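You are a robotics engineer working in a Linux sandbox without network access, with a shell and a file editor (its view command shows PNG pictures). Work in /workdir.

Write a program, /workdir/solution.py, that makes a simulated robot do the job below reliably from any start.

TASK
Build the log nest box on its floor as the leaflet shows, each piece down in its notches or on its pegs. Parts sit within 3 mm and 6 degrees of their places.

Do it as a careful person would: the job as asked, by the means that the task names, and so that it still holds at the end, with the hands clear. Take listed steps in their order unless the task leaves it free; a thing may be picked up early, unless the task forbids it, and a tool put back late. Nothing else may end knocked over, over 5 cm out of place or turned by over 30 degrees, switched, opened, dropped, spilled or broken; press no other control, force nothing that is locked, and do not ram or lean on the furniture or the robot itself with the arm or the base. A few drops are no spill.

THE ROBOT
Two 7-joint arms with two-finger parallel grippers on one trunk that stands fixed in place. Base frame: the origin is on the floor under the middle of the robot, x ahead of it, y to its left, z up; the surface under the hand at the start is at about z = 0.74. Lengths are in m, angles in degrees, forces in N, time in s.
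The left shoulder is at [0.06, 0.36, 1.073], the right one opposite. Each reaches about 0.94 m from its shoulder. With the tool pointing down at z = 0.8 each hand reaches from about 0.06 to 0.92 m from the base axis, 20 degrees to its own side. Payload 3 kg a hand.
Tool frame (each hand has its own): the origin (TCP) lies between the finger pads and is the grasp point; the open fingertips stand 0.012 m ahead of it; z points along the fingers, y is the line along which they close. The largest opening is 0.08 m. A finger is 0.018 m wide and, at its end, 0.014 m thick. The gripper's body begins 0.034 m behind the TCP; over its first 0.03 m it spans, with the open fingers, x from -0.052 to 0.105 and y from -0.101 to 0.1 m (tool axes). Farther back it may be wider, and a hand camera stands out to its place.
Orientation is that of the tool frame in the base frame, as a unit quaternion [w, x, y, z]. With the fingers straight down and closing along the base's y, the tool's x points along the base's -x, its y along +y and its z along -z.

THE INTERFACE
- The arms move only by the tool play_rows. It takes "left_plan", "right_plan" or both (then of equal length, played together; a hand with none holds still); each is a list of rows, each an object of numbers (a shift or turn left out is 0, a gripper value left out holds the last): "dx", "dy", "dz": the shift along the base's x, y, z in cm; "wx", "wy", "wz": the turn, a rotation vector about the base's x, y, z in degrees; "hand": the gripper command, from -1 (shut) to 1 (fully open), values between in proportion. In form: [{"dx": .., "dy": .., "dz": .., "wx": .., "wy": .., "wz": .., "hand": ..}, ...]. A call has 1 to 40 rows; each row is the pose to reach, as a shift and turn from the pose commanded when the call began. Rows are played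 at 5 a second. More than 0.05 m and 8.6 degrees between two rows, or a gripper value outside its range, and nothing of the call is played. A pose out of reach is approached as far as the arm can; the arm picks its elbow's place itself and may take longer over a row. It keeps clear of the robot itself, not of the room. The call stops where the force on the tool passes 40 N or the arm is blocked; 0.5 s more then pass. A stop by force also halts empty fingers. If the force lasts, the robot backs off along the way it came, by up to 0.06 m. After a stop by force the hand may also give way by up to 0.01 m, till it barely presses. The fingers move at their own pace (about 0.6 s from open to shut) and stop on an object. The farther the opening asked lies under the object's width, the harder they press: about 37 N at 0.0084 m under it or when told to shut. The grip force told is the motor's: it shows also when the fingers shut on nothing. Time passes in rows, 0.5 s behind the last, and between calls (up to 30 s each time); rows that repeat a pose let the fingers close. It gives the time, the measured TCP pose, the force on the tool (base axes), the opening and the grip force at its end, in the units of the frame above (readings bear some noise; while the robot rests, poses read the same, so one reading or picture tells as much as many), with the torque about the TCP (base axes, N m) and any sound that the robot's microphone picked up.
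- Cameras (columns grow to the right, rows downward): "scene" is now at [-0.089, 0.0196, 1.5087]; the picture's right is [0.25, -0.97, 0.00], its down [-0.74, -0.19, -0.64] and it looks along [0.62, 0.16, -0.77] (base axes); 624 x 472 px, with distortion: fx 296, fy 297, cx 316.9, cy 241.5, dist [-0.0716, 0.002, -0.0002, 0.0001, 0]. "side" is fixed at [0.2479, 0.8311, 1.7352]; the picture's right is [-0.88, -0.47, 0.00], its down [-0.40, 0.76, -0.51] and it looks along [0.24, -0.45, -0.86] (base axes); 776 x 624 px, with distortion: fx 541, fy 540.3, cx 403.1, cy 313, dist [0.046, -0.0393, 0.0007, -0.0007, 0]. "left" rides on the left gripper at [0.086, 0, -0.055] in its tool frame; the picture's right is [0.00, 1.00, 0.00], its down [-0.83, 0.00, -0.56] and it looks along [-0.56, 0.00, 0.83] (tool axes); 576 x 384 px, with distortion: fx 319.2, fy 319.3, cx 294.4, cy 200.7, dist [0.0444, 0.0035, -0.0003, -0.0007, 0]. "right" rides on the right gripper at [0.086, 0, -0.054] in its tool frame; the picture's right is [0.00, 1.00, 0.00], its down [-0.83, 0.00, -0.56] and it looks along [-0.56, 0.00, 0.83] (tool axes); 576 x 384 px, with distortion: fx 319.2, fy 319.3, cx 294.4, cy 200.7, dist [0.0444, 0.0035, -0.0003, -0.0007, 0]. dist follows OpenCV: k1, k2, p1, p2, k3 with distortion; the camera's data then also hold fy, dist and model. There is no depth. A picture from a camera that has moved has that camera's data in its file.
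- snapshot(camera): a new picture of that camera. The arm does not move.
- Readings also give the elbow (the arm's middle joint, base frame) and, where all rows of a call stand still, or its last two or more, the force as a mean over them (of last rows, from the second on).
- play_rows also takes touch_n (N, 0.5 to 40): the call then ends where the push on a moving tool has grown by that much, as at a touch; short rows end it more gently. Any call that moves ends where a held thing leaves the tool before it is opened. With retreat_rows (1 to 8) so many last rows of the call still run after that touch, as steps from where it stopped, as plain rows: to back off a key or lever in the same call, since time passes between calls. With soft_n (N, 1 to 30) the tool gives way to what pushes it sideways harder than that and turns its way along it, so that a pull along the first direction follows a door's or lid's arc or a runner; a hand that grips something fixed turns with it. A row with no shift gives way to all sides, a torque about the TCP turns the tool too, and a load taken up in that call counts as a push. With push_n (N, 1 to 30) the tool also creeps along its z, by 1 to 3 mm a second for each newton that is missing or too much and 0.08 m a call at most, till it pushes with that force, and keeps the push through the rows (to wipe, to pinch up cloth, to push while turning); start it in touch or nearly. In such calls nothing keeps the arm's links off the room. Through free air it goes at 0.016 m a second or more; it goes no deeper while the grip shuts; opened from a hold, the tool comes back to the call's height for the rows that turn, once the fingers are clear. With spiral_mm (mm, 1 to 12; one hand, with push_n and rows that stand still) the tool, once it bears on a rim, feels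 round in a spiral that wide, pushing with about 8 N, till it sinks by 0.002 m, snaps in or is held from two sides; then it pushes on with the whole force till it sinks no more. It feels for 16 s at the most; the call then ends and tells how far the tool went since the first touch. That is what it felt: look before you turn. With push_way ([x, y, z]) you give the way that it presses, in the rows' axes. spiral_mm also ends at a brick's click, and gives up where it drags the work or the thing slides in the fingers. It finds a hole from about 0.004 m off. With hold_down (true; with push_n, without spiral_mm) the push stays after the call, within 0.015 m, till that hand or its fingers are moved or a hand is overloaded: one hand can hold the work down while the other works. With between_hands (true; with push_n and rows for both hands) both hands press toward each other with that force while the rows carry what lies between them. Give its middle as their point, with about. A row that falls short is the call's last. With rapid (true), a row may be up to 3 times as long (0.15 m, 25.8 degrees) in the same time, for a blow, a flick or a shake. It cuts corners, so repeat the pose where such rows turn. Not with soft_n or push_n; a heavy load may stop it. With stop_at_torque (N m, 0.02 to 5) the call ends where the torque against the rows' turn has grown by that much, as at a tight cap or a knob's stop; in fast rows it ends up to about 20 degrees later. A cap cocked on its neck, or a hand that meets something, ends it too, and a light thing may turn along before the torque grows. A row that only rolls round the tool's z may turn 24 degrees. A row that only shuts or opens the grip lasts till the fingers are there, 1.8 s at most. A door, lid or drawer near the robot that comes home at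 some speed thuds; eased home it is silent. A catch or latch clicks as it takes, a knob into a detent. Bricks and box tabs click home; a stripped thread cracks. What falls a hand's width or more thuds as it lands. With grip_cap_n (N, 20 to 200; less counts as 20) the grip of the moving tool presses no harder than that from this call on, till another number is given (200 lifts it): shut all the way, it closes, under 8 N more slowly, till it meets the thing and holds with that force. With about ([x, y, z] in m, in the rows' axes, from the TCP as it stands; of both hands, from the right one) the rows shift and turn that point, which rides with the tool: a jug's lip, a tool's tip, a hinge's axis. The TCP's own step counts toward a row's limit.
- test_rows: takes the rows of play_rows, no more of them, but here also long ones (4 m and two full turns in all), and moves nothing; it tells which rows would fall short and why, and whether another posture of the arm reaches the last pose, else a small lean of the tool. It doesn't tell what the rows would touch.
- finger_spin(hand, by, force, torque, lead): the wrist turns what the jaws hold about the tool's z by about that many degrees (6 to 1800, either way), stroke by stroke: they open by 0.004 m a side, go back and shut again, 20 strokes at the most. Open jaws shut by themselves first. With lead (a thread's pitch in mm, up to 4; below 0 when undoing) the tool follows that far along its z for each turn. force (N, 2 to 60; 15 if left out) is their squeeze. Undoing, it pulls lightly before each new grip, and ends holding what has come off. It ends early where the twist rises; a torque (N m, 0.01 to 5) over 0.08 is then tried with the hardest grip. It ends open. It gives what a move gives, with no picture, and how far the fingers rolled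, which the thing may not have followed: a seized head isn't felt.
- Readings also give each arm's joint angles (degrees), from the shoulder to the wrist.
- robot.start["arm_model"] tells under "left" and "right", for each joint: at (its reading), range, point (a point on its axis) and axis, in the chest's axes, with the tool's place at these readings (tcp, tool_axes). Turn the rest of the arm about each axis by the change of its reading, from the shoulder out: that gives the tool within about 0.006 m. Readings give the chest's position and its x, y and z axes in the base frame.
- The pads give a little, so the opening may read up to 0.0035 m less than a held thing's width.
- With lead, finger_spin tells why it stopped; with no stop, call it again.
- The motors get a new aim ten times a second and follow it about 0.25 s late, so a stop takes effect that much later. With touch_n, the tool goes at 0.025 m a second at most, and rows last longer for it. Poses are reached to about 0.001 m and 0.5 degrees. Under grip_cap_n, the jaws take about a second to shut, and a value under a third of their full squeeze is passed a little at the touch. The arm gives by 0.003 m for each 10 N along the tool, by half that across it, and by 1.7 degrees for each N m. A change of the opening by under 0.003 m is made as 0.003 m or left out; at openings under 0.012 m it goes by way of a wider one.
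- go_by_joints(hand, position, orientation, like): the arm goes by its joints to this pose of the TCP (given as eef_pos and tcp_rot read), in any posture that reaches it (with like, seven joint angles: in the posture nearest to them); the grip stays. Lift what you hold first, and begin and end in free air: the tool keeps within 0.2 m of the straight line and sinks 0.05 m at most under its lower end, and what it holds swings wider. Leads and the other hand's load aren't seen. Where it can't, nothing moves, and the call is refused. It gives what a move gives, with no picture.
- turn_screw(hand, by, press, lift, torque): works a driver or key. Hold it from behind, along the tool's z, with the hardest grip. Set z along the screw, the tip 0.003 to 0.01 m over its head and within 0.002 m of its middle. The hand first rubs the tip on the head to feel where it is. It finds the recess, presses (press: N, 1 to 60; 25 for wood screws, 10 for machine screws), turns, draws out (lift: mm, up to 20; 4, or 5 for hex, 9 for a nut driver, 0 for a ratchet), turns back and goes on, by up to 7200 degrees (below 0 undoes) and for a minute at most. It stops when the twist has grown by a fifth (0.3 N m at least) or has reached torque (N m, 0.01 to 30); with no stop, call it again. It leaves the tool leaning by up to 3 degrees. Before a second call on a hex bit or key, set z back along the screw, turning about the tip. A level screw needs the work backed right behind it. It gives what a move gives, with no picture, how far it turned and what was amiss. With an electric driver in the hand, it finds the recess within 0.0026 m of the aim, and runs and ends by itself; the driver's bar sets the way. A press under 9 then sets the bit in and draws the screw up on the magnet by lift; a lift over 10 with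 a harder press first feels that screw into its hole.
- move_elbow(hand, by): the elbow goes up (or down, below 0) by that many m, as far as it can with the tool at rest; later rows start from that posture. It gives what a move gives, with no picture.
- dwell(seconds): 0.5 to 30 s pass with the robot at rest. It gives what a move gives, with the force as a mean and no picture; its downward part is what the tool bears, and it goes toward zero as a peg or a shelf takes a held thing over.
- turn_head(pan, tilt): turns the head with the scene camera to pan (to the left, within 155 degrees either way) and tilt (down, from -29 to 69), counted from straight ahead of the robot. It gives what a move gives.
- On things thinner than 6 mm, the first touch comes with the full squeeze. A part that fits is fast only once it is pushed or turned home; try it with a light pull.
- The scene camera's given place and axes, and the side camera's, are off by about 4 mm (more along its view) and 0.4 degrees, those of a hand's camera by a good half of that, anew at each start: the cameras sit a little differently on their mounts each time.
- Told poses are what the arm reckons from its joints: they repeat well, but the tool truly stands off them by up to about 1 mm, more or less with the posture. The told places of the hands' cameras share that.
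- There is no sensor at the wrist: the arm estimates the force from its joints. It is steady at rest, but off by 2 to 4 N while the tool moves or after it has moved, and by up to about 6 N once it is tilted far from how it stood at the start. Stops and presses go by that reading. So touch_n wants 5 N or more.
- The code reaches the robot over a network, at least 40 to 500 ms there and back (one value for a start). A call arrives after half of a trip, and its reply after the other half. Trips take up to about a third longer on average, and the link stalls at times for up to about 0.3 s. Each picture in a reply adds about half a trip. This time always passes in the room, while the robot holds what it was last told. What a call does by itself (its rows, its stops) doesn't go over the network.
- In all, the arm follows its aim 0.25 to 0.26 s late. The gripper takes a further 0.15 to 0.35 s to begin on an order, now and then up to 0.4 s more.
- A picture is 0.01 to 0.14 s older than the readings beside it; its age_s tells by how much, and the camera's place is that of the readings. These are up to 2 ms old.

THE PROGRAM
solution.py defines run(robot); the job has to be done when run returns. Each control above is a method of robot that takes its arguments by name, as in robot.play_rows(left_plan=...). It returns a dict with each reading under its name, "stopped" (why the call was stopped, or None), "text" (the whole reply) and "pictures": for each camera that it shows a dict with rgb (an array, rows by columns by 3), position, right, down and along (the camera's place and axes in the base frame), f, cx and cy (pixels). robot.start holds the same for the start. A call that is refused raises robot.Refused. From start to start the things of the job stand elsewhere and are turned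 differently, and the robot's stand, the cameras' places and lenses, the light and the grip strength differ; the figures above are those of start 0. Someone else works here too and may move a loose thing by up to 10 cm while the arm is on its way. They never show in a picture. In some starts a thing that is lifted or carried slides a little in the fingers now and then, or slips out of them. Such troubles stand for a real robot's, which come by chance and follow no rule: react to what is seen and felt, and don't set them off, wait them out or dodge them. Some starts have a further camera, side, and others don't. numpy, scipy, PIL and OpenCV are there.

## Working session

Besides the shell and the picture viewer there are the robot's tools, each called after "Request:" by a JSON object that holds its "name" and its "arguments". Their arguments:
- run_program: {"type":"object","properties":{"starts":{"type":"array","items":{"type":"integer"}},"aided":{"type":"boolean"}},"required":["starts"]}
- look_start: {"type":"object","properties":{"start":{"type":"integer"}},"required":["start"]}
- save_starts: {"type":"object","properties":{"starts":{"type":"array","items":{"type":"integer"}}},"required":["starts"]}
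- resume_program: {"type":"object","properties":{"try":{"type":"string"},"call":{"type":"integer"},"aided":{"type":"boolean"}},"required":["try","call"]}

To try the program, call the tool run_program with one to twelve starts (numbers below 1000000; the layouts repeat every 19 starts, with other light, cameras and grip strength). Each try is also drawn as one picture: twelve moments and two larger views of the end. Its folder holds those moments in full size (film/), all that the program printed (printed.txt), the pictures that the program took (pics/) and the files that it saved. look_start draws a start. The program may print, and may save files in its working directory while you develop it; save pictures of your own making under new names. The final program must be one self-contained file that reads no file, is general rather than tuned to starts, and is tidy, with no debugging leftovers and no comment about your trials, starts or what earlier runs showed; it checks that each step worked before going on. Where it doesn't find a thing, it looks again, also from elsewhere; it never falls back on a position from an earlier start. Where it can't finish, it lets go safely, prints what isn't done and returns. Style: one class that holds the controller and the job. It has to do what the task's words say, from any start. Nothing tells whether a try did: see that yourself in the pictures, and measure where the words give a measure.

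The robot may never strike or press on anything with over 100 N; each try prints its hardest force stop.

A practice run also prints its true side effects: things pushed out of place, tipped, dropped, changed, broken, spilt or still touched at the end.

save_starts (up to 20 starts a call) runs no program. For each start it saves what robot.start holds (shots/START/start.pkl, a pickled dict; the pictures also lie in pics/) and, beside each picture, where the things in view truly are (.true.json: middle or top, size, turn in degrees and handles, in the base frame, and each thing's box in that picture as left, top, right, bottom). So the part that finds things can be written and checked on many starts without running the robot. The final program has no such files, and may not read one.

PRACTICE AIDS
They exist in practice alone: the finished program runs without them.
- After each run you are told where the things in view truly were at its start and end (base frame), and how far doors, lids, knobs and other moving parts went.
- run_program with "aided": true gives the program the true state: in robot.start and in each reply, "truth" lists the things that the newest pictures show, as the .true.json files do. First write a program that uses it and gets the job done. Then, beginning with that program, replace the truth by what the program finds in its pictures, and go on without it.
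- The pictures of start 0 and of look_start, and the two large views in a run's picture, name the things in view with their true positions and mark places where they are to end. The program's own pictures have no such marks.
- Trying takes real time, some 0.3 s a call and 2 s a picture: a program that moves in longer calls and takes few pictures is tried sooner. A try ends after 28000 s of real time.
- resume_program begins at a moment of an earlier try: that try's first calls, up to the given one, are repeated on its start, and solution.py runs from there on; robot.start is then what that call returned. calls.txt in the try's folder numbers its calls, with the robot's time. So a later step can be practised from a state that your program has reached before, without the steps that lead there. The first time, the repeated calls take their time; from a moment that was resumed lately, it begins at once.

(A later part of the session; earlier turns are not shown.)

```bash
cd /workdir; cat src/b_vision.py
```

```text
# ---------------------------------------------------------------- fitting shapes to pictures

MOUNT = spread(3, 3, 3, 0.3, 0.3, 0.3)
IN_HAND = spread(3, 0.4, 2, 0.7, 3, 0.4)
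SWING = spread(2, 0.8, 1.5, 0.5, 2.2, 0.5)


def make_view(picture, hand, tool, width):
    """A hand camera's picture with its lens, its told place and the pixels that the fingers leave free."""
    told = np.eye(4)
    told[:3] = np.transpose([picture[key] for key in ("right", "down", "along", "position")])
    told = twist(untwist(told))
    view = Record(hand=hand, told=told, pose=told, rgb=np.asarray(picture["rgb"]),
                  focal=np.array([picture["f"], picture.get("fy", picture["f"])]),
                  centre=np.array([picture["cx"], picture["cy"]]), dist=picture.get("dist", np.zeros(5)))
    view.light = (view.rgb / np.float32(255)) ** 1.5
    view.free = np.ones(view.rgb.shape[:2], np.uint8)
    gap = width / MM / 2
    for side, (thick, top, tip) in product((-1, 1), ((17, -8, 13), (32, -36, -8))):
        finger = box(-11, 11, side * (gap - 1), side * (gap + thick), top, tip).reshape(-1, 3) * MM
        corners = project(view, apply(tool, finger)).astype(np.int32)
        cv2.fillConvexPoly(view.free, cv2.convexHull(corners), 0)
    return view


def shrunk(view):
    """The view at half its size, for things so near that their edges are soft."""
    light = cv2.resize(cv2.GaussianBlur(view.light, (0, 0), 0.5), None, fx=0.5, fy=0.5, interpolation=cv2.INTER_AREA)
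    return changed(view, light=light, free=view.free[::2, ::2], focal=view.focal / 2, centre=view.centre / 2 - 0.25)


def project(view, points):
    """Pixels of points; what lies behind the camera or far aside lands outside the picture."""
    local = apply(inv(view.pose), points)
    x, y = (np.clip(local[..., i] / np.maximum(local[..., 2], 1e-6), -1.5, 1.5) for i in (0, 1))
    k1, k2, p1, p2, k3 = view.dist
    r = x * x + y * y
    gain = 1 + r * (k1 + r * (k2 + r * k3))
    bent = [x * gain + 2 * p1 * x * y + p2 * (r + 2 * x * x), y * gain + 2 * p2 * x * y + p1 * (r + 2 * y * y)]
    return np.stack(bent, -1) * view.focal + view.centre


def sample(image, pixels, outside=None):
    mode = cv2.BORDER_REPLICATE if outside is None else cv2.BORDER_CONSTANT
    return cv2.remap(image, pixels.astype(np.float32), None, cv2.INTER_LINEAR, borderMode=mode, borderValue=outside)


def pierces(planes, eye, points):
    """Whether the lines from the eye to the points pass through a convex solid."""
    near, far = (p @ planes[:, :3].T + planes[:, 3] + 0.2 * MM for p in (points, eye))
    with np.errstate(divide="ignore", invalid="ignore"):
        cross = near / (near - far)
    enter = np.where(near > 0, np.where(far <= 0, cross, np.inf), 0).max(1)
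    leave = np.where(far > 0, np.where(near <= 0, cross, -np.inf), 1).min(1)
    return enter < leave


def in_sight(view, points, scene):
    """Indices of the points that lie in the picture, hidden by neither a finger nor a part of the scene."""
    pixels = project(view, points)
    i = np.flatnonzero(((pixels > 4) & (pixels < np.subtract(view.free.shape[::-1], 5))).all(1))
    i = i[view.free[pixels[i, 1].astype(int), pixels[i, 0].astype(int)] > 0]
    for part in scene:
        into = inv(part.pose)
        eye, local = apply(into, view.pose[:3, 3]), apply(into, points[i])
        near = np.flatnonzero(pierces(part.shape.bounds, eye, local))
        if len(near):
            i = np.delete(i, near[np.any([pierces(s, eye, local[near]) for s in part.shape.solids], 0)])
    return i


def outline(view, part, scene):
    """Indices of the part's edge samples that should show as edges in the picture."""
    shape = part.shape
    sight = apply(inv(part.pose), view.pose[:3, 3]) - shape.points
    one, other = ((normals * sight).sum(1) > 0 for normals in shape.normals)
    i = np.flatnonzero((one != other) | (one & shape.sharp))
    return i[in_sight(view, apply(part.pose, shape.points[i]), [part] + [p for p in scene if p is not part])]


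def find_edges(view, points, pieces, radius):
    """Looks across each projected edge piece for the picture's edge."""
    pixels = project(view, points)
    along = project(view, points + pieces / 2) - project(view, points - pieces / 2)
    length = norm(along, axis=1) + 1e-9
    along /= length[:, None]
    across = along[:, ::-1] * [1, -1]
    steps = np.arange(-radius - 2, radius + 2.1, 0.5)
    lines = pixels[:, None] + across[:, None] * steps[:, None]
    profile = sum(sample(view.light, lines + k * along[:, None]) for k in (-1, 0, 1)) / 3
    slope = 2 * norm(gaussian_filter1d(profile, 1.4, axis=1, order=1), axis=2)
    peaks = (slope >= np.roll(slope, 1, 1)) & (slope > np.roll(slope, -1, 1)) & (abs(steps) <= radius)
    best = np.clip((peaks * slope * np.exp(-(steps / radius) ** 2)).argmax(1), 1, len(steps) - 2)
    row = np.arange(len(points))
    before, peak, after = (slope[row, best + k] for k in (-1, 0, 1))
    offset = steps[best] + 0.25 * np.clip((before - after) / np.minimum(before - 2 * peak + after, -1e-9), -1, 1)
    contrast = peak / (profile[row, best].mean(1) + 0.08) * peaks.any(1)
    gradient = np.stack([((project(view, points + d) - pixels) * across).sum(1) for d in np.eye(3) * 1e-5], 1) / 1e-5
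    return Record(offset=offset, strength=np.clip((contrast - 0.03) / 0.12, 0, 1),
                  share=np.minimum(length / 4, 1), gradient=gradient)


def leverage(pose, points, gradient):
    """How the edge offsets change when the points move with a twist of that pose."""
    local = gradient @ pose[:3, :3]
    return np.c_[local, np.cross(apply(inv(pose), points), local)]


def fit(views, bodies, scene, radii, mounts=None):
    """Moves bodies till their edges lie on those in the pictures, searching within ever smaller radii (pixels).

    A body is a list of parts that move as one, with the spread of its first part's pose.
    Given the cameras' mounts, it corrects these too.
    """
    spreads = [s for _, s in bodies]
    moved = np.zeros((len(bodies), 6))
    if mounts:
        spreads += [MOUNT] * len(HANDS) + [MOUNT / 10] * len(views)
        moved = np.vstack([moved, [untwist(mounts[hand]) for hand in HANDS], np.zeros((len(views), 6))])
    trust = 1 / np.concatenate(spreads) ** 2
    for turn, radius in enumerate(radii):
        if turn % 3 == 0:
            shown = [[[(part, outline(view, part, scene)) for part in parts] for parts, _ in bodies] for view in views]
        blocks = []
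        for (v, view), (b, (parts, _)) in product(enumerate(views), enumerate(bodies)):
            points = np.vstack([apply(p.pose, p.shape.points[i]) for p, i in shown[v][b]])
            if len(points) < 8:
                continue
            pieces = np.vstack([p.shape.pieces[i] @ p.pose[:3, :3].T for p, i in shown[v][b]])
            edges = find_edges(view, points, pieces, radius)
            slots, effect = [b], leverage(parts[0].pose, points, edges.gradient)
            if mounts:
                slots += [len(bodies) + HANDS.index(view.hand), len(bodies) + len(HANDS) + v]
                effect = np.hstack([effect, np.tile(-leverage(view.pose, points, edges.gradient), 2)])
            blocks.append((np.add.outer(np.multiply(slots, 6), range(6)).ravel(), effect, edges))
        step = np.zeros(moved.size)
        for power in (0, 1, 1, 2, 2, 2):
            matrix, pull = np.diag(trust), -trust * moved.ravel()
            for columns, effect, edges in blocks:
                miss = (edges.offset - effect @ step[columns]) / max(0.5, radius / 4)
                weighted = effect.T * edges.strength * edges.share / (1 + miss ** 2) ** power / max(1, radius / 3) ** 2
                matrix[np.ix_(columns, columns)] += weighted @ effect
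                pull[columns] += weighted @ edges.offset
            step = np.linalg.solve(matrix, pull)
        moved += step.reshape(-1, 6)
        for (parts, _), motion in zip(bodies, step.reshape(-1, 6)):
            shift = parts[0].pose @ twist(motion) @ inv(parts[0].pose)
            for part in parts:
                part.pose = shift @ part.pose
        if mounts:
            mounts.update(zip(HANDS, map(twist, moved[len(bodies):])))
            for view, drift in zip(views, moved[-len(views):]):
                view.pose = view.told @ mounts[view.hand] @ twist(drift)


def agreement(views, part, scene, among=None):
    """The share of the part's visible edges (or of some among them) that the pictures bear out, and their amount."""
    found = total = 0.0
    for view in views:
        i = outline(view, part, scene)
        i = i if among is None else i[among[i]]
        if len(i):
            pieces = part.shape.pieces[i] @ part.pose[:3, :3].T
            edges = find_edges(view, apply(part.pose, part.shape.points[i]), pieces, 2)
            found += (edges.share * edges.strength * (abs(edges.offset) < 1.3)).sum()
            total += edges.share.sum()
    return found / max(total, 1.0), total


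def joint_agreement(views, parts, scene):
    """The same share for several parts together; it tends to a half where little of them shows."""
    shares, amounts = np.transpose([agreement(views, part, scene) for part in parts])
    return (shares @ amounts + 8) / (amounts.sum() + 17)


def likeness(views, part, scene):
    """How well the pictures bear out a part: its lengthwise edges and the others count alike."""
    lengthwise = abs(part.shape.pieces[:, 0]) > 0.99 * norm(part.shape.pieces, axis=1)
    shares = [agreement(views, part, scene, among) for among in (lengthwise, ~lengthwise)]
    return np.mean([share for share, amount in shares if amount > 4] or [0])


def peg_likeness(views, pose, scene):
    """How well the pictures bear out the ridge's peg on a long log at that pose."""
    ridge = make_part("ridge", pose)
    share, amount = agreement(best_views(views, ridge), ridge, scene, ridge.shape.points[:, 2] > 12.5 * MM)
    return share * amount / (amount + 4)


def fit_held(view, part, tool):
    """Fits a held part, which may have sunk or swung in the fingers, from many poses, and keeps the likeliest fit."""
    seat, coarse, fits = inv(tool) @ part.pose, shrunk(view), []
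    down = tool[:3, :3] @ (tool[2, :3] * [-1, 0, -1]) / norm(tool[2, [0, 2]])
    for k, offset in enumerate(np.random.default_rng(0).normal(size=(32, 6)) * SWING):
        part.pose = raised(tool, 2 * (k % 8), down) @ twist(offset * (k >= 8)) @ seat
        if k >= 8:
            fit([coarse], [([part], IN_HAND)], [], (6, 4, 3))
        fit([view], [([part], IN_HAND)], [], (5, 3, 2, 2))
        moved = part.pose @ inv(seat)
        sunk = max((moved - tool)[:3, 3] @ down / MM, 0)
        strangeness = norm(untwist(inv(raised(tool, sunk, down)) @ moved) / SWING) ** 2 + 1.2 * np.sqrt(sunk)
        fits.append((agreement([view], part, [])[0] - 0.015 * strangeness, part.pose))
    part.pose = max(fits, key=lambda pair: pair[0])[1]


def best_views(views, part, count=5):
    """The views that show most of a part."""
    def shown(view):
        points = cloud_of([part])[::10]
        return len(in_sight(view, points, [])) / norm(view.pose[:3, 3] - points.mean(0))
    return sorted(views, key=shown)[-count:]


def likeliest_fit(views, guesses, leeway, scene):
    """Fits each guess, and gives the one that the pictures bear out best, with its likeness."""
    best = Record(likeness=0)
    for part in guesses:
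        near = best_views(views, part)
        fit(near, [([part], leeway(part))], scene, (8, 6, 4, 3, 2))
        part.likeness = likeness(near, part, scene)
        if part.likeness > best.likeness and not clashes(part, scene):
            best = part
    return best


# ---------------------------------------------------------------- finding parts on the table

CELL = 2 * MM
GRID = np.stack(np.meshgrid(np.arange(0.12, 1.1, CELL), np.arange(-0.7, 1.08, CELL), indexing="ij"), -1)


def grid_at(height):
    return np.dstack([GRID, np.full(GRID.shape[:2], TABLE + height * MM)])


def ramp(values, zero, one):
    return np.clip((values - zero) / (one - zero), 0, 1)


def colours(view):
    """How much each pixel looks like wood, roof, chimney, paper and bare table, judged against the table's colour."""
    tone = np.log(cv2.GaussianBlur(view.rgb.astype(np.float32), (0, 0), 0.7) + 8)
    middle = project(view, grid_at(0)[70:400:4, 130:750:4])
    spots = sample(tone, middle)[sample(view.free, middle, 0) > 0]
    tone -= np.median(spots[spots[:, 1] < np.percentile(spots[:, 1], 60)], axis=0)
    bright, red, blue = tone[..., 1], tone[..., 0] - tone[..., 1], tone[..., 2] - tone[..., 1]
    return {
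        "wood": ramp(bright - 2 * blue, 0.4, 0.8) * ramp(red, -0.45, -0.3) * ramp(blue, 0.14, 0.06),
        "green": ramp(red, -0.3, -0.5) * ramp(blue, -0.3, -0.15),
        "black": ramp(blue - red, 0.15, 0.35) * ramp(bright, 0.6, 0.3) * ramp(red, -0.6, -0.45),
        "paper": cv2.morphologyEx(ramp(bright, 0.5, 0.8) * ramp(blue, -0.02, 0.08), cv2.MORPH_CLOSE, np.ones((7, 7))),
        "bare": ramp(np.hypot(red, blue), 0.22, 0.14) * ramp(bright, 0.8, 0.6),
    }


def plan_of(views, colour, height):
    """A map of that colour on the level at that height (mm), from all views, the steep ones counting most."""
    points = grid_at(height)
    total, weights = np.zeros(GRID.shape[:2], np.float32), np.full(GRID.shape[:2], 1e-6, np.float32)
    for view in views:
        pixels, sight = project(view, points), view.pose[:3, 3] - points
        weight = sample(view.free, pixels, 0) * (sight[..., 2] / norm(sight, axis=2)) ** 8
        total += weight * sample(view.colours[colour], pixels)
        weights += weight
    return total / weights


def stencil(half_length, half_width, yaw):
    """A filter that answers to a filled rectangle (mm) with an empty surround."""
    reach = int((np.hypot(half_length, half_width) + 10) * MM / CELL)
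    x, y = np.mgrid[-reach:reach + 1, -reach:reach + 1] * CELL / MM
    c, s = np.cos(np.radians(yaw)), np.sin(np.radians(yaw))
    u, v = abs(c * x + s * y) - half_length, abs(c * y - s * x) - half_width
    zones = (np.maximum(u, v) < -1, (abs(v - 6) < 3) & (u < 0), (abs(u - 6) < 3) & (v < 0))
    return sum(weight * zone / zone.sum() for weight, zone in zip((1, -0.5, -0.5), zones)).astype(np.float32)


# kind: colour, and sections as (height, half length, half width, weight)
SECTIONS = {
    "floor": ("wood", [(15, 105, 85, 1)]),
    "long log": ("wood", [(13, 94, 11, 1)]),
    "short log": ("wood", [(13, 76, 11, 1)]),
    "gable": ("wood", [(13, 76, 11, 0.5), (44, 38, 11, 0.7)]),
    "roof": ("green", [(6, 98, 50, 1)]),
    "chimney": ("black", [(13, 8, 8, 0.5), (36, 10, 10, 0.5)]),
}


def candidates(views, kinds, least):
    """Likely upright parts of these kinds, the likeliest first."""
    plans = {key: plan_of(views, *key) for key in {(SECTIONS[k][0], s[0]) for k in kinds for s in SECTIONS[k][1]}}
    found = []
    for kind in kinds:
        colour, sections = SECTIONS[kind]
        best, yaws = np.zeros(GRID.shape[:2], np.float32), np.zeros(GRID.shape[:2])
        for yaw in range(0, 180, 180 if kind == "chimney" else 4):
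            score = sum(weight * cv2.filter2D(plans[colour, height], -1, stencil(length, width, yaw))
                        for height, length, width, weight in sections)
            yaws[score > best] = yaw
            best = np.maximum(best, score)
        for i, j in np.argwhere((best > least) & (best == cv2.dilate(best, np.ones((15, 15))))):
            found.append((best[i, j], make_part(kind, resting(kind, *GRID[i, j], yaws[i, j]))))
    return [part for _, part in sorted(found, key=lambda pair: -pair[0])]


def hull_of(mask, share):
    """The convex hull of a map's larger patches."""
    rims = cv2.findContours(mask.astype(np.uint8), cv2.RETR_EXTERNAL, cv2.CHAIN_APPROX_SIMPLE)[0]
    if not rims:
        raise RuntimeError("the table or the leaflet was not seen")
    least = share * max(map(cv2.contourArea, rims))
    points = np.vstack([rim for rim in rims if cv2.contourArea(rim) >= least])
    return cv2.fillConvexPoly(np.zeros(mask.shape, np.float32), cv2.convexHull(points), 1)


def find_ground(views):
    """A map of the table's top."""
    return hull_of(cv2.morphologyEx(plan_of(views, "bare", 0), cv2.MORPH_OPEN, np.ones((25, 25))) > 0.6, 0.15)


def find_leaflet(views, ground):
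    """The leaflet on its stand, from the two near corners of its bright patch."""
    paper = GRID[hull_of(plan_of(views, "paper", 2) * ground > 0.5, 0.2) > 0]
    right, left = (paper[(paper @ [1, side * 0.6]).argmin()] for side in (1, -1))
    x, y = left - right
    return make_part("leaflet", resting("leaflet", *(left + right) / 2, np.degrees(np.arctan2(-x, y))))


def cells(points):
    """The maps' indices at these points."""
    index = np.clip(np.round((points[..., :2] - GRID[0, 0]) / CELL), 0, np.subtract(GRID.shape[:2], 1)).astype(int)
    return index[..., 0], index[..., 1]


def height_map(parts):
    """How high the parts stand over each cell of the table."""
    heights, cloud = np.zeros(GRID.shape[:2]), cloud_of(parts)
    np.maximum.at(heights, cells(cloud), cloud[:, 2] - TABLE)
    return cv2.morphologyEx(heights, cv2.MORPH_CLOSE, np.ones((5, 5)))


# ---------------------------------------------------------------- finding a part that fell, however it lies

def edge_field(view, scene):
    """Each pixel's edge as a vector at twice its angle; edges that the scene accounts for count less."""
    light = cv2.GaussianBlur(view.light, (0, 0), 0.7)
    down, right = np.gradient(light, axis=(0, 1))
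    field = np.dstack([(right ** 2 - down ** 2).sum(2), (2 * right * down).sum(2)])
    size = norm(field, axis=2) + 1e-12
    weight = view.free.astype(np.float32)
    for part in scene:
        for pixel in project(view, apply(part.pose, part.shape.points[outline(view, part, scene)])):
            cv2.circle(weight, pixel.round().astype(int), 2, 0.2, -1)
    weight *= ramp(np.sqrt(size) / (light.mean(2) + 0.08), 0.03, 0.15) / size
    return cv2.GaussianBlur(field * weight[..., None], (0, 0), 1.5)


def apply_each(poses, points):
    return points @ poses[:, :3, :3].transpose(0, 2, 1) + poses[:, None, :3, 3]


def dropped(shape, turn, spots, heights):
    """The poses in which a part, turned so, tips to rest over each of the spots."""
    points = apply(turn, shape.cloud)
    middle = points.mean(0)
    points = points[points[:, 2].argsort()] - middle
    feet = points[np.unique(np.round(points[:, :2] / (12 * MM)) @ [1e3, 1], return_index=True)[1]]
    lift = heights[cells(spots[:, None] + feet[:, :2])] - feet[:, 2]
    slope = np.zeros((len(spots), 2))
    for step in 0.25 * 0.75 ** np.arange(13):
        lever = feet[(lift - slope @ feet[:, :2].T).argmax(1), :2]
        slope += step * lever / np.maximum(norm(lever, axis=1, keepdims=True), 0.04)
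    tilts = Rotation.from_rotvec(np.arctan(slope) @ [[0, -1, 0], [1, 0, 0]]).as_matrix()
    poses = np.tile(turn, (len(spots), 1, 1))
    poses[:, :3, :3] = tilts @ turn[:3, :3]
    poses[:, :3, 3] = np.c_[spots, TABLE + (lift - slope @ feet[:, :2].T).max(1)] - tilts @ middle
    return poses


def promise(views, kind, colour, poses):
    """A quick score for many like poses of a part, from its colour and its edges."""
    shape = SHAPES[kind]
    core = core_of(shape)[:: len(shape.cloud) // 8]
    score = np.mean([sample(view.colours[colour], project(view, apply_each(poses, core)), 1) for view in views], (0, 2))
    likely = np.flatnonzero(score > 0.6)
    score *= 0.2
    for view in views if len(likely) else ():
        model = make_part(kind, poses[likely[len(likely) // 2]])
        i = outline(view, model, [])
        i = i[:: len(i) // 30 + 1]
        if len(i):
            start, end = (project(view, apply(model.pose, shape.points[i] + k * shape.pieces[i])) for k in (0, 1))
            angle = 2 * np.arctan2(*(end - start).T[::-1])
            edges = sample(view.edges, project(view, apply_each(poses[likely], shape.points[i])), 0)
            score[likely] -= (edges * np.c_[np.cos(angle), np.sin(angle)]).sum(2).mean(1) / len(views)
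    return score


def fallen_guesses(views, kind, scene, ground):
    """Likely poses of a part that lies on the table or on anything in the scene, the likeliest first."""
    colour, guesses = SECTIONS[kind][0], []
    heights = height_map(scene)
    for view in views:
        view.edges = edge_field(view, scene)
    coloured = np.max([plan_of(views, colour, height) for height in range(10, 200, 24)], axis=0) * ground > 0.6
    places = GRID[::2, ::2][coloured[::2, ::2]]
    tiles = np.round(places / 0.16) @ [1e3, 1]
    for spots in (places[tiles == tile] for tile in np.unique(tiles)):
        near = best_views(views, make_part("floor", resting("floor", *spots.mean(0), 0)))
        slants = (0, 35, -35) if kind in LOGS and heights[cells(spots)].max() > 50 * MM else (0,)
        for lie, slant, yaw in product(lies(kind)[: 2 if kind in LOGS else 3], slants, range(0, 180, 5)):
            poses = dropped(SHAPES[kind], frame(yaw=yaw, pitch=slant) @ lie, spots, heights)
            score = promise(near, kind, colour, poses)
            guesses += [(score[i], poses[i]) for i in score.argsort()[-2:]]
    return [make_part(kind, pose) for _, pose in sorted(guesses, key=lambda guess: -guess[0])[:80]]
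```

```bash
cd /workdir; cat src/d_job.py; sed -n 1,150p src/e_job.py
```

```text
# ---------------------------------------------------------------- the controller and the job

# outward bearing, radius and lean of the hand for the overview; it also waits at the first
LOOKOUTS = ((42, 0.38, 16), (0, 0.38, 24), (-46, 0.4, 20), (-34, 0.67, 8), (-12, 0.67, 8), (10, 0.67, 8), (32, 0.67, 8))
WAITING_JOINTS = [-20, -21, -20, 136, -6, 80, 6]
MOST_SETBACKS, MOST_MOVES, HOPELESS = 7, 20, 40
# height and lengthwise shift (mm) from which a piece is lowered, one after the other till it goes down
ATTEMPTS = ((22, 0), (32, 0), (28, 2.5), (32, -2.5), (28, 5), (32, -5))
ON_TABLE = spread(8, 8, 0.4, 0.05, 0.05, 4)
ANYHOW = spread(8, 8, 6, 15, 5, 5)
HOUSE = spread(2, 2, 0.6, 0.08, 0.08, 0.7)
IN_PLACE = spread(2, 2, 3, 2, 2, 1.5)
PLAY = spread(1, 1, 0.01, 0.001, 0.001, 0.5)


def leeway(part):
    """How far a loose part may be from where it was last seen."""
    return IN_PLACE if askew(part) else np.kron(np.eye(2), abs(lie_of(part)[:3, :3].T)) @ ON_TABLE


class NestBoxBuilder:
    """Finds the parts, and builds them up piece by piece. What goes amiss raises a RuntimeError and is tried anew."""

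    def __init__(self, robot):
        self.robot = robot
        self.readings = robot.start
        self.troubles = (RuntimeError, ValueError, robot.Refused)
        arms = robot.start["arm_model"]
        self.shoulders = {h: np.add(robot.start["chest position"], arms[h]["point"][0]) for h in HANDS}
        self.wrist_middles = {h: np.mean(arms[h]["range"][6]) * np.sign(arms[h]["axis"][6][2]) for h in HANDS}
        self.mounts = {hand: np.eye(4) for hand in HANDS}
        self.calibrated = False
        self.house = []
        self.strays = []
        self.aim = np.eye(4)
        self.loose = []
        self.fixtures = []
        self.ground = None
        self.held = None
        self.reaching = None
        self.mishaps = []
        self.setbacks = 0

    # ------------------------------------------------------------ moving

    def tool(self, hand):
        pose = frame(*self.readings[hand + "_eef_pos"])
        pose[:3, :3] = Rotation.from_quat(np.roll(self.readings[hand + "_tcp_rot"], -1)).as_matrix()
        return pose

    def width(self, hand):
        return self.readings[hand + "_width"] / MM

    def polar(self, hand, tool):
        """A tool pose seen from the shoulder: bearing, radius, height, twist against the bearing, and two leans."""
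        x, y, _ = tool[:3, 3] - self.shoulders[hand]
        bearing, middle = np.degrees(np.arctan2(y, x)), self.wrist_middles[hand]
        turned = tool @ DOWN
        yaw = np.degrees(np.arctan2(turned[1, 0] - turned[0, 1], turned[0, 0] + turned[1, 1]))
        lean = np.degrees(untwist(frame(yaw=-yaw) @ turned)[3:5])
        turn = (yaw - bearing - middle + 180) % 360 - 180 + middle
        return np.array([bearing, np.hypot(x, y), tool[2, 3], turn, *lean])

    def from_polar(self, hand, polar):
        bearing, radius, z, yaw, *lean = polar
        return (frame(*self.shoulders[hand][:2], z, bearing) @ frame(radius, yaw=yaw)
                @ twist(np.r_[0, 0, 0, np.radians(lean), 0]) @ DOWN)

    def stretch(self, hand, tool):
        """How far the wrist has to be from the shoulder."""
        x, y, z = apply(inv(tool), self.shoulders[hand])
        return np.hypot(np.hypot(x, y) - WRIST_ASIDE, z + WRIST_BACK)

    def strain(self, hand, tool):
        """How awkward a pose is for the arm; infinite out of reach."""
        stretch = self.stretch(hand, tool)
        if not 0.2 < stretch < ARM_LENGTH - 0.004:
            return np.inf
        yaw, *lean = self.polar(hand, tool)[3:]
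        if abs(yaw - self.wrist_middles[hand]) > 152 + norm(lean) / 3:
            return np.inf
        return 0.03 / (ARM_LENGTH - stretch) + max(0.25 - stretch, 0) * 80 + (yaw / 130) ** 2

    def arm_gap(self, hand, tool, cloud):
        """The least distance (mm) from the cloud to the forearm, which keeps above the wrist's line to the shoulder."""
        wrist = apply(tool, np.array([0, 0, -WRIST_BACK]))
        arm, tall = self.shoulders[hand] - wrist, cloud[cloud[:, 2] > wrist[2] - 0.13] - wrist
        return norm(tall - np.outer(np.clip(tall @ arm / (arm @ arm), 0, 1), arm), axis=1).min(initial=1) / MM - 80

    def rows(self, hand, poses, opening=None):
        start, rows, last = self.tool(hand), [], np.zeros(3)
        for pose in poses:
            turn = Rotation.from_matrix(pose[:3, :3] @ start[:3, :3].T).as_rotvec(degrees=True)
            last = min(turn, turn * (1 - 360 / max(norm(turn), 1e-9)), key=lambda way: norm(way - last))
            row = dict(zip(("dx", "dy", "dz", "wx", "wy", "wz"), np.r_[(pose - start)[:3, 3] * 100, last].tolist()))
            rows.append(row if opening is None else {**row, "hand": float(np.clip(opening / 40 - 1, -1, 1))})
        return {hand + "_plan": rows}

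    def play(self, hand, poses, opening=None, **options):
        """Plays the poses, and tells whether they were played to the end."""
        poses = [*poses, poses[-1]]
        for chunk in np.array_split(poses, -(-len(poses) // 40)):
            self.readings = self.robot.play_rows(**self.rows(hand, chunk, opening), **options)
            if self.held and self.width(self.held.hand) < self.held.width - 6:
                kind, self.held = self.held.part.kind, None
                raise RuntimeError(f"the {kind} left the fingers")
            if self.readings["stopped"]:
                return False
        return True

    def move(self, hand, goal):
        """Moves straight to the goal, and makes up once for what it falls short."""
        for _ in range(2):
            start = self.tool(hand)
            length, angle = apart(start, goal)
            count = int(max(length / 0.03, angle / 6)) + 1
            way = untwist(inv(start) @ goal)
            if not self.play(hand, [start @ twist(way * (k + 1) / count) for k in range(count)]):
                break
            if apart(self.tool(hand), goal)[0] < 3 * MM:
                return
        raise RuntimeError(f"the {hand} hand did not get where it should")

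    def withdraw(self, hand, way=None):
        """Draws the hand back that way, or else along its fingers, gently at first."""
        tool = self.tool(hand)
        self.play(hand, [raised(tool, far, -tool[:3, 2] if way is None else way) for far in (3, 9, 18, 32, 52, 74, 90)])
        self.reaching = None

    def set_fingers(self, hand, opening):
        return self.play(hand, [self.tool(hand)] * 2, opening)

    def scene(self):
        return self.house + self.loose + self.fixtures

    def route(self, hand, start, goal, load=None):
        """Poses that lead over everything, swinging about the shoulder; None if there is no clear way."""
        cloud = cloud_of(without(self.scene(), load and load.part))
        boxes = hand_boxes(0, 50)
        if load:
            local = apply(inv(load.seat), load.part.shape.cloud) / MM
            boxes = np.vstack([boxes] + [(cut[0, 0], cut[-1, 0], -1, abs(cut[:, 1]).max(), cut[:, 2].max())
                                         for cut in np.array_split(local[local[:, 0].argsort()], 6)])
        a, b = self.polar(hand, start), self.polar(hand, goal)
        wanted = min(28, *(gap_to(cloud, pose, boxes) - 2 for pose in (start, goal)))
        farthest = max(ARM_LENGTH - 0.006, *(self.stretch(hand, pose) for pose in (start, goal))) + 0.002
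        ways = product(np.arange(0, 0.25, 0.03), (1, 0.62, 0.5, 0.38))
        for rise, radius in sorted(ways, key=lambda way: way[0] - way[1] / 4):
            nodes = np.array([a, a, a, b, b, b])
            nodes[1:5, 2] = np.maximum(nodes[1:5, 2], min(a[2], b[2]) + rise)
            nodes[2:4, 1] = np.minimum(nodes[2:4, 1], radius)
            poses = []
            for one, other in zip(nodes, nodes[1:]):
                way = abs(other - one)
                length = norm([np.radians(way[0]) * max(one[1], other[1]), way[1], way[2]])
                count = int(np.ceil(max(length / 0.042, norm([abs((other - one)[[0, 3]].sum()), *way[4:]]) / 7)))
                poses += [self.from_polar(hand, one + (other - one) * (k + 1) / count) for k in range(count)]
            if all(self.stretch(hand, pose) < farthest and gap_to(cloud, pose, boxes) >= wanted
                   and self.arm_gap(hand, pose, cloud) > 0 and gap_to_table(pose, boxes) > 10 for pose in poses):
                return poses or [goal]
        return None

    def travel(self, hand, goal, opening=None, exact=True):
        load = self.held if self.held and self.held.hand == hand else None
        poses = self.route(hand, self.tool(hand), goal, load)
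        if poses is None:
            raise RuntimeError(f"no clear way for the {hand} hand")
        if not self.play(hand, poses, opening):
            raise RuntimeError(f"the {hand} hand was stopped on its way ({self.readings['stopped']})")
        if exact and apart(self.tool(hand), goal)[0] > 3 * MM:
            self.move(hand, goal)

    def wound_up(self, hand):
        """Whether the shoulder's first and third joints have turned against each other."""
        joints = self.readings[hand + "_joint angles"]
        return abs(joints[0] - joints[2]) > 45

    def lookout(self, hand, bearing, radius, lean):
        return self.from_polar(hand, (bearing * np.sign(self.shoulders[hand][1]), radius, TABLE + 0.34, 0, 0, lean))

    def park(self, hand):
        goal = self.lookout(hand, *LOOKOUTS[0])
        if apart(self.tool(hand), goal)[0] > 0.01:
            self.travel(hand, goal, 80, exact=False)
        if self.wound_up(hand):
            orientation = np.roll(Rotation.from_matrix(goal[:3, :3]).as_quat(), 1).tolist()
            self.readings = self.robot.go_by_joints(hand=hand, position=goal[:3, 3].tolist(), orientation=orientation,
                                                    like=WAITING_JOINTS)

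    # ------------------------------------------------------------ looking

    def look(self, hand):
        picture = self.robot.snapshot(camera=hand)["pictures"][hand]
        view = make_view(picture, hand, self.tool(hand), self.width(hand) * MM)
        view.pose = view.told @ self.mounts[hand]
        return view

    def look_from(self, hand, poses):
        self.park(other_than(hand))
        views = []
        for pose in poses:
            self.travel(hand, pose, 80, exact=False)
            views.append(self.look(hand))
            views[-1].colours = colours(views[-1])
        return views

    def overview(self):
        """Pictures of the whole table from both hands; after repeated setbacks they are taken from elsewhere."""
        sway = 6 * (max(self.setbacks - 1, 0) % 3)
        places = [(bearing - sway, radius, lean) for bearing, radius, lean in LOOKOUTS]
        return [view for hand in HANDS for view in self.look_from(hand, [self.lookout(hand, *at) for at in places])]

    def nearer_hand(self, spot):
        return min(HANDS, key=lambda hand: norm(self.shoulders[hand] - spot))

    def close_views(self, hand, spot, back=0.0):
        """Pictures from two sides, and so far back, of a spot or of the nearest one that the hand can get over."""
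        bearing, radius = self.polar(hand, frame(*spot[:2]))[:2]
        height, cloud = cloud_of(self.house)[:, 2].max() + 0.12 + back, cloud_of(self.scene())
        over = self.from_polar(hand, (bearing, np.clip(radius, 0.36, 0.68), height, 0, 0, 0))[:3, 3]
        poses = [frame(*over, bearing + yaw) @ frame(-back, pitch=8) @ DOWN for yaw in (-80, 80)]
        return self.look_from(hand, [pose for pose in poses if self.berth(hand, pose, 80, cloud)[0] < 3])

    def survey(self):
        """Finds the table, the leaflet, the house and the loose parts anew."""
        views = self.overview()
        self.ground = find_ground(views)
        self.fixtures = [find_leaflet(views, self.ground)]
        self.ground *= 1 - hull_of(height_map(self.fixtures) > 20 * MM, 0)
        guesses = [part for part in candidates(views, SECTIONS, 0.45) if self.ground[cells(part.pose[:3, 3])]]
        if not self.calibrated:
            likeliest = []
            for part in guesses:
                if len(likeliest) < 14 and not clashes(part, likeliest):
                    likeliest.append(part)
            fit(views, [([part], ON_TABLE) for part in likeliest], self.fixtures, (6, 5, 4, 3, 2, 2), self.mounts)
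        self.loose = []
        self.find_house(views, [part.pose for part in guesses if part.kind == "floor"])
        self.find_loose(views, [part for part in guesses if part.kind != "floor"])
        if not self.calibrated:
            self.calibrate(views)
        self.find_missing(views)
        for count in range(1, len(self.house))[-2:]:
            if not self.sits(views, self.house[count]):
                del self.house[count:]
                self.find_missing(views)
                break
        self.find_rolls(views)
        self.find_ridge(views)

    def calibrate(self, views):
        """Finds how each camera truly sits on its hand."""
        for hand in HANDS[::-1]:
            middle = self.shoulders[hand][:2] * [1, 0.6] + [0.42, 0]
            spots = [part.pose[:2, 3] for part in self.house + self.loose]
            views += self.close_views(hand, min(spots, key=lambda spot: norm(spot - middle)))
        bodies = [([part], leeway(part)) for part in self.house + self.loose]
        fit(views, bodies, self.scene(), (8, 5, 3, 2, 2, 2), self.mounts)
        self.calibrated = True

    def house_at(self, pose, count):
        """The floor, lying flat at that place, with so many pieces on it."""
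        floor = resting("floor", *pose[:2, 3], heading(pose))
        return [make_part("floor", floor)] + [make_part(kind, floor @ place) for kind, place in STEPS[:count]]

    def pieces_to_come(self):
        return self.house_at(self.house[0].pose, len(STEPS))[len(self.house):]

    def find_house(self, views, poses):
        """Finds the house where it stood or at one of the poses, with the next piece if that has come to sit."""
        options = []
        for pose in [part.pose for part in self.house[:1]] + poses:
            if self.house and pose[:3, 0] @ self.house[0].pose[:3, 0] < 0:
                pose = pose @ frame(yaw=180)
            house = self.house_at(pose, len(self.house[1:]))
            near = best_views(views, house[0])
            fit(near, [(house, ON_TABLE)], house + self.fixtures, (8, 6, 4, 3, 2))
            options.append((joint_agreement(near, house, house + self.fixtures), house))
        score, house = max(options, key=lambda option: option[0], default=(0, None))
        if score < 0.5:
            raise RuntimeError("the floor was not found")
        self.house = house
        self.house += [piece for piece in self.pieces_to_come()[:1] if self.sits(views, piece)]

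    def sits(self, views, piece):
        """Whether the pictures show a piece of the house in its place."""
        seen, near, scene = changed(piece), best_views(views, piece), without(self.scene(), piece)
        fit(near, [([seen], IN_PLACE)], scene, (5, 4, 3, 2))
        off, angle = apart(seen.pose, piece.pose)
        return off < 2.5 * MM and angle < 5 and likeness(near, seen, scene) > 0.62

    def missing(self):
        """How many parts of each kind are needed and not found yet. The ridge counts as a long log."""
        needed = Counter(piece.kind.replace("ridge", "long log") for piece in self.pieces_to_come())
        return needed - Counter(part.kind for part in self.loose)

    def find_loose(self, views, guesses):
        """Finds the parts that stand on the table, and logs that lie on their sides."""
        bars = [*product(("long log", "short log"), lies("long log")[:2]), ("gable", UPRIGHT)]
        found = []
        for guess in guesses:
            if clashes(guess, self.scene() + found):
                continue
            options = [make_part(kind, resting(kind, *guess.pose[:2, 3], heading(guess.pose), lie))
                       for kind, lie in (bars if SECTIONS[guess.kind][0] == "wood" else [(guess.kind, UPRIGHT)])]
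            best = likeliest_fit(views, options, leeway, self.scene() + found)
            if best.likeness > 0.72:
                found.append(best)
        for part in sorted(found, key=lambda part: -part.likeness):
            if self.missing()[part.kind]:
                self.loose.append(part)

    def find_missing(self, views):
        """Seeks the missing parts in any pose; failing that, looks closely where things went amiss and at the house."""
        spots = [self.house[0].pose[:3, 3], *self.mishaps[-1:]]
        while self.missing():
            if any([self.find_fallen(views, kind) for kind in self.missing()]):
                continue
            if not spots:
                break
            spot = spots.pop()
            views += self.close_views(self.nearer_hand(spot), spot)

    def find_fallen(self, views, kind):
        """Seeks one more part of that kind, and tells whether it found one."""
        guesses = fallen_guesses(views, kind, self.scene(), self.ground)
        part = likeliest_fit(views, guesses, lambda part: ANYHOW, self.scene())
        if part.likeness < 0.62 or not self.ground[cells(part.pose[:3, 3])]:
            return False
        if not askew(part):
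            part.pose = settled(part)
            fit(best_views(views, part), [([part], leeway(part))], self.scene(), (4, 3, 2))
        self.loose.append(part)
        return True

    def find_rolls(self, views):
        """Tells the logs that have come to rest on an edge from those that lie on a face."""
        for log in [part for part in self.loose if part.kind in LOGS and part.likeness < 0.82]:
            options = [changed(log, pose=raised(log.pose, 1) @ frame(roll=roll)) for roll in (45, -45)]
            rolled = likeliest_fit(views, options, lambda part: ANYHOW, without(self.scene(), log))
            if rolled.likeness > log.likeness + 0.05:
                log.pose = rolled.pose

    def find_ridge(self, views):
        """Tells the ridge from the long logs by its peg. In doubt, it looks closely at the likeliest two."""
        if any(piece.kind == "ridge" for piece in self.house):
            return
        options = [Record(log=log, pose=pose) for log in self.loose if log.kind == "long log"
                   for pose in [log.pose, log.pose @ frame(roll=180)][: 1 if lie_of(log) is UPRIGHT else 2]]

        def score(option):
            return peg_likeness(views, option.pose, without(self.scene(), option.log))

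        rivals = sorted(options, key=score)[-2:]
        if len(rivals) == 2 and score(rivals[1]) < score(rivals[0]) + 0.2:
            for spot in (rival.pose[:3, 3] for rival in rivals):
                views += self.close_views(self.nearer_hand(spot), spot)
        best = max(options, key=score, default=None)
        if best and score(best) > (0.42 if self.missing()["long log"] else 0):
            best.log.kind, best.log.shape, best.log.pose = "ridge", SHAPES["ridge"], best.pose

    # ------------------------------------------------------------ planning

    def berth(self, hand, tool, width, cloud):
        """What it costs to have the hand there with that width between its fingers, and the opening that suits best."""
        best = (np.inf, None)
        strain = np.inf if tool[2, 2] > -0.45 else max(self.strain(hand, pose) for pose in (tool, backed(tool, 90)))
        if strain < np.inf and self.arm_gap(hand, tool, cloud) > 0:
            strain += 4 * min(sum(norm(tool[:3, 3] - spot) < 0.02 for spot in self.mishaps), 2)
            for play in (1.5, 2.5, 3.5, 5, 8):
                boxes = hand_boxes(width, width + 2 * play)
                gap = gap_to(cloud, tool, boxes)
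                if gap < 1 or gap_to_table(tool, boxes) < 0.4:
```

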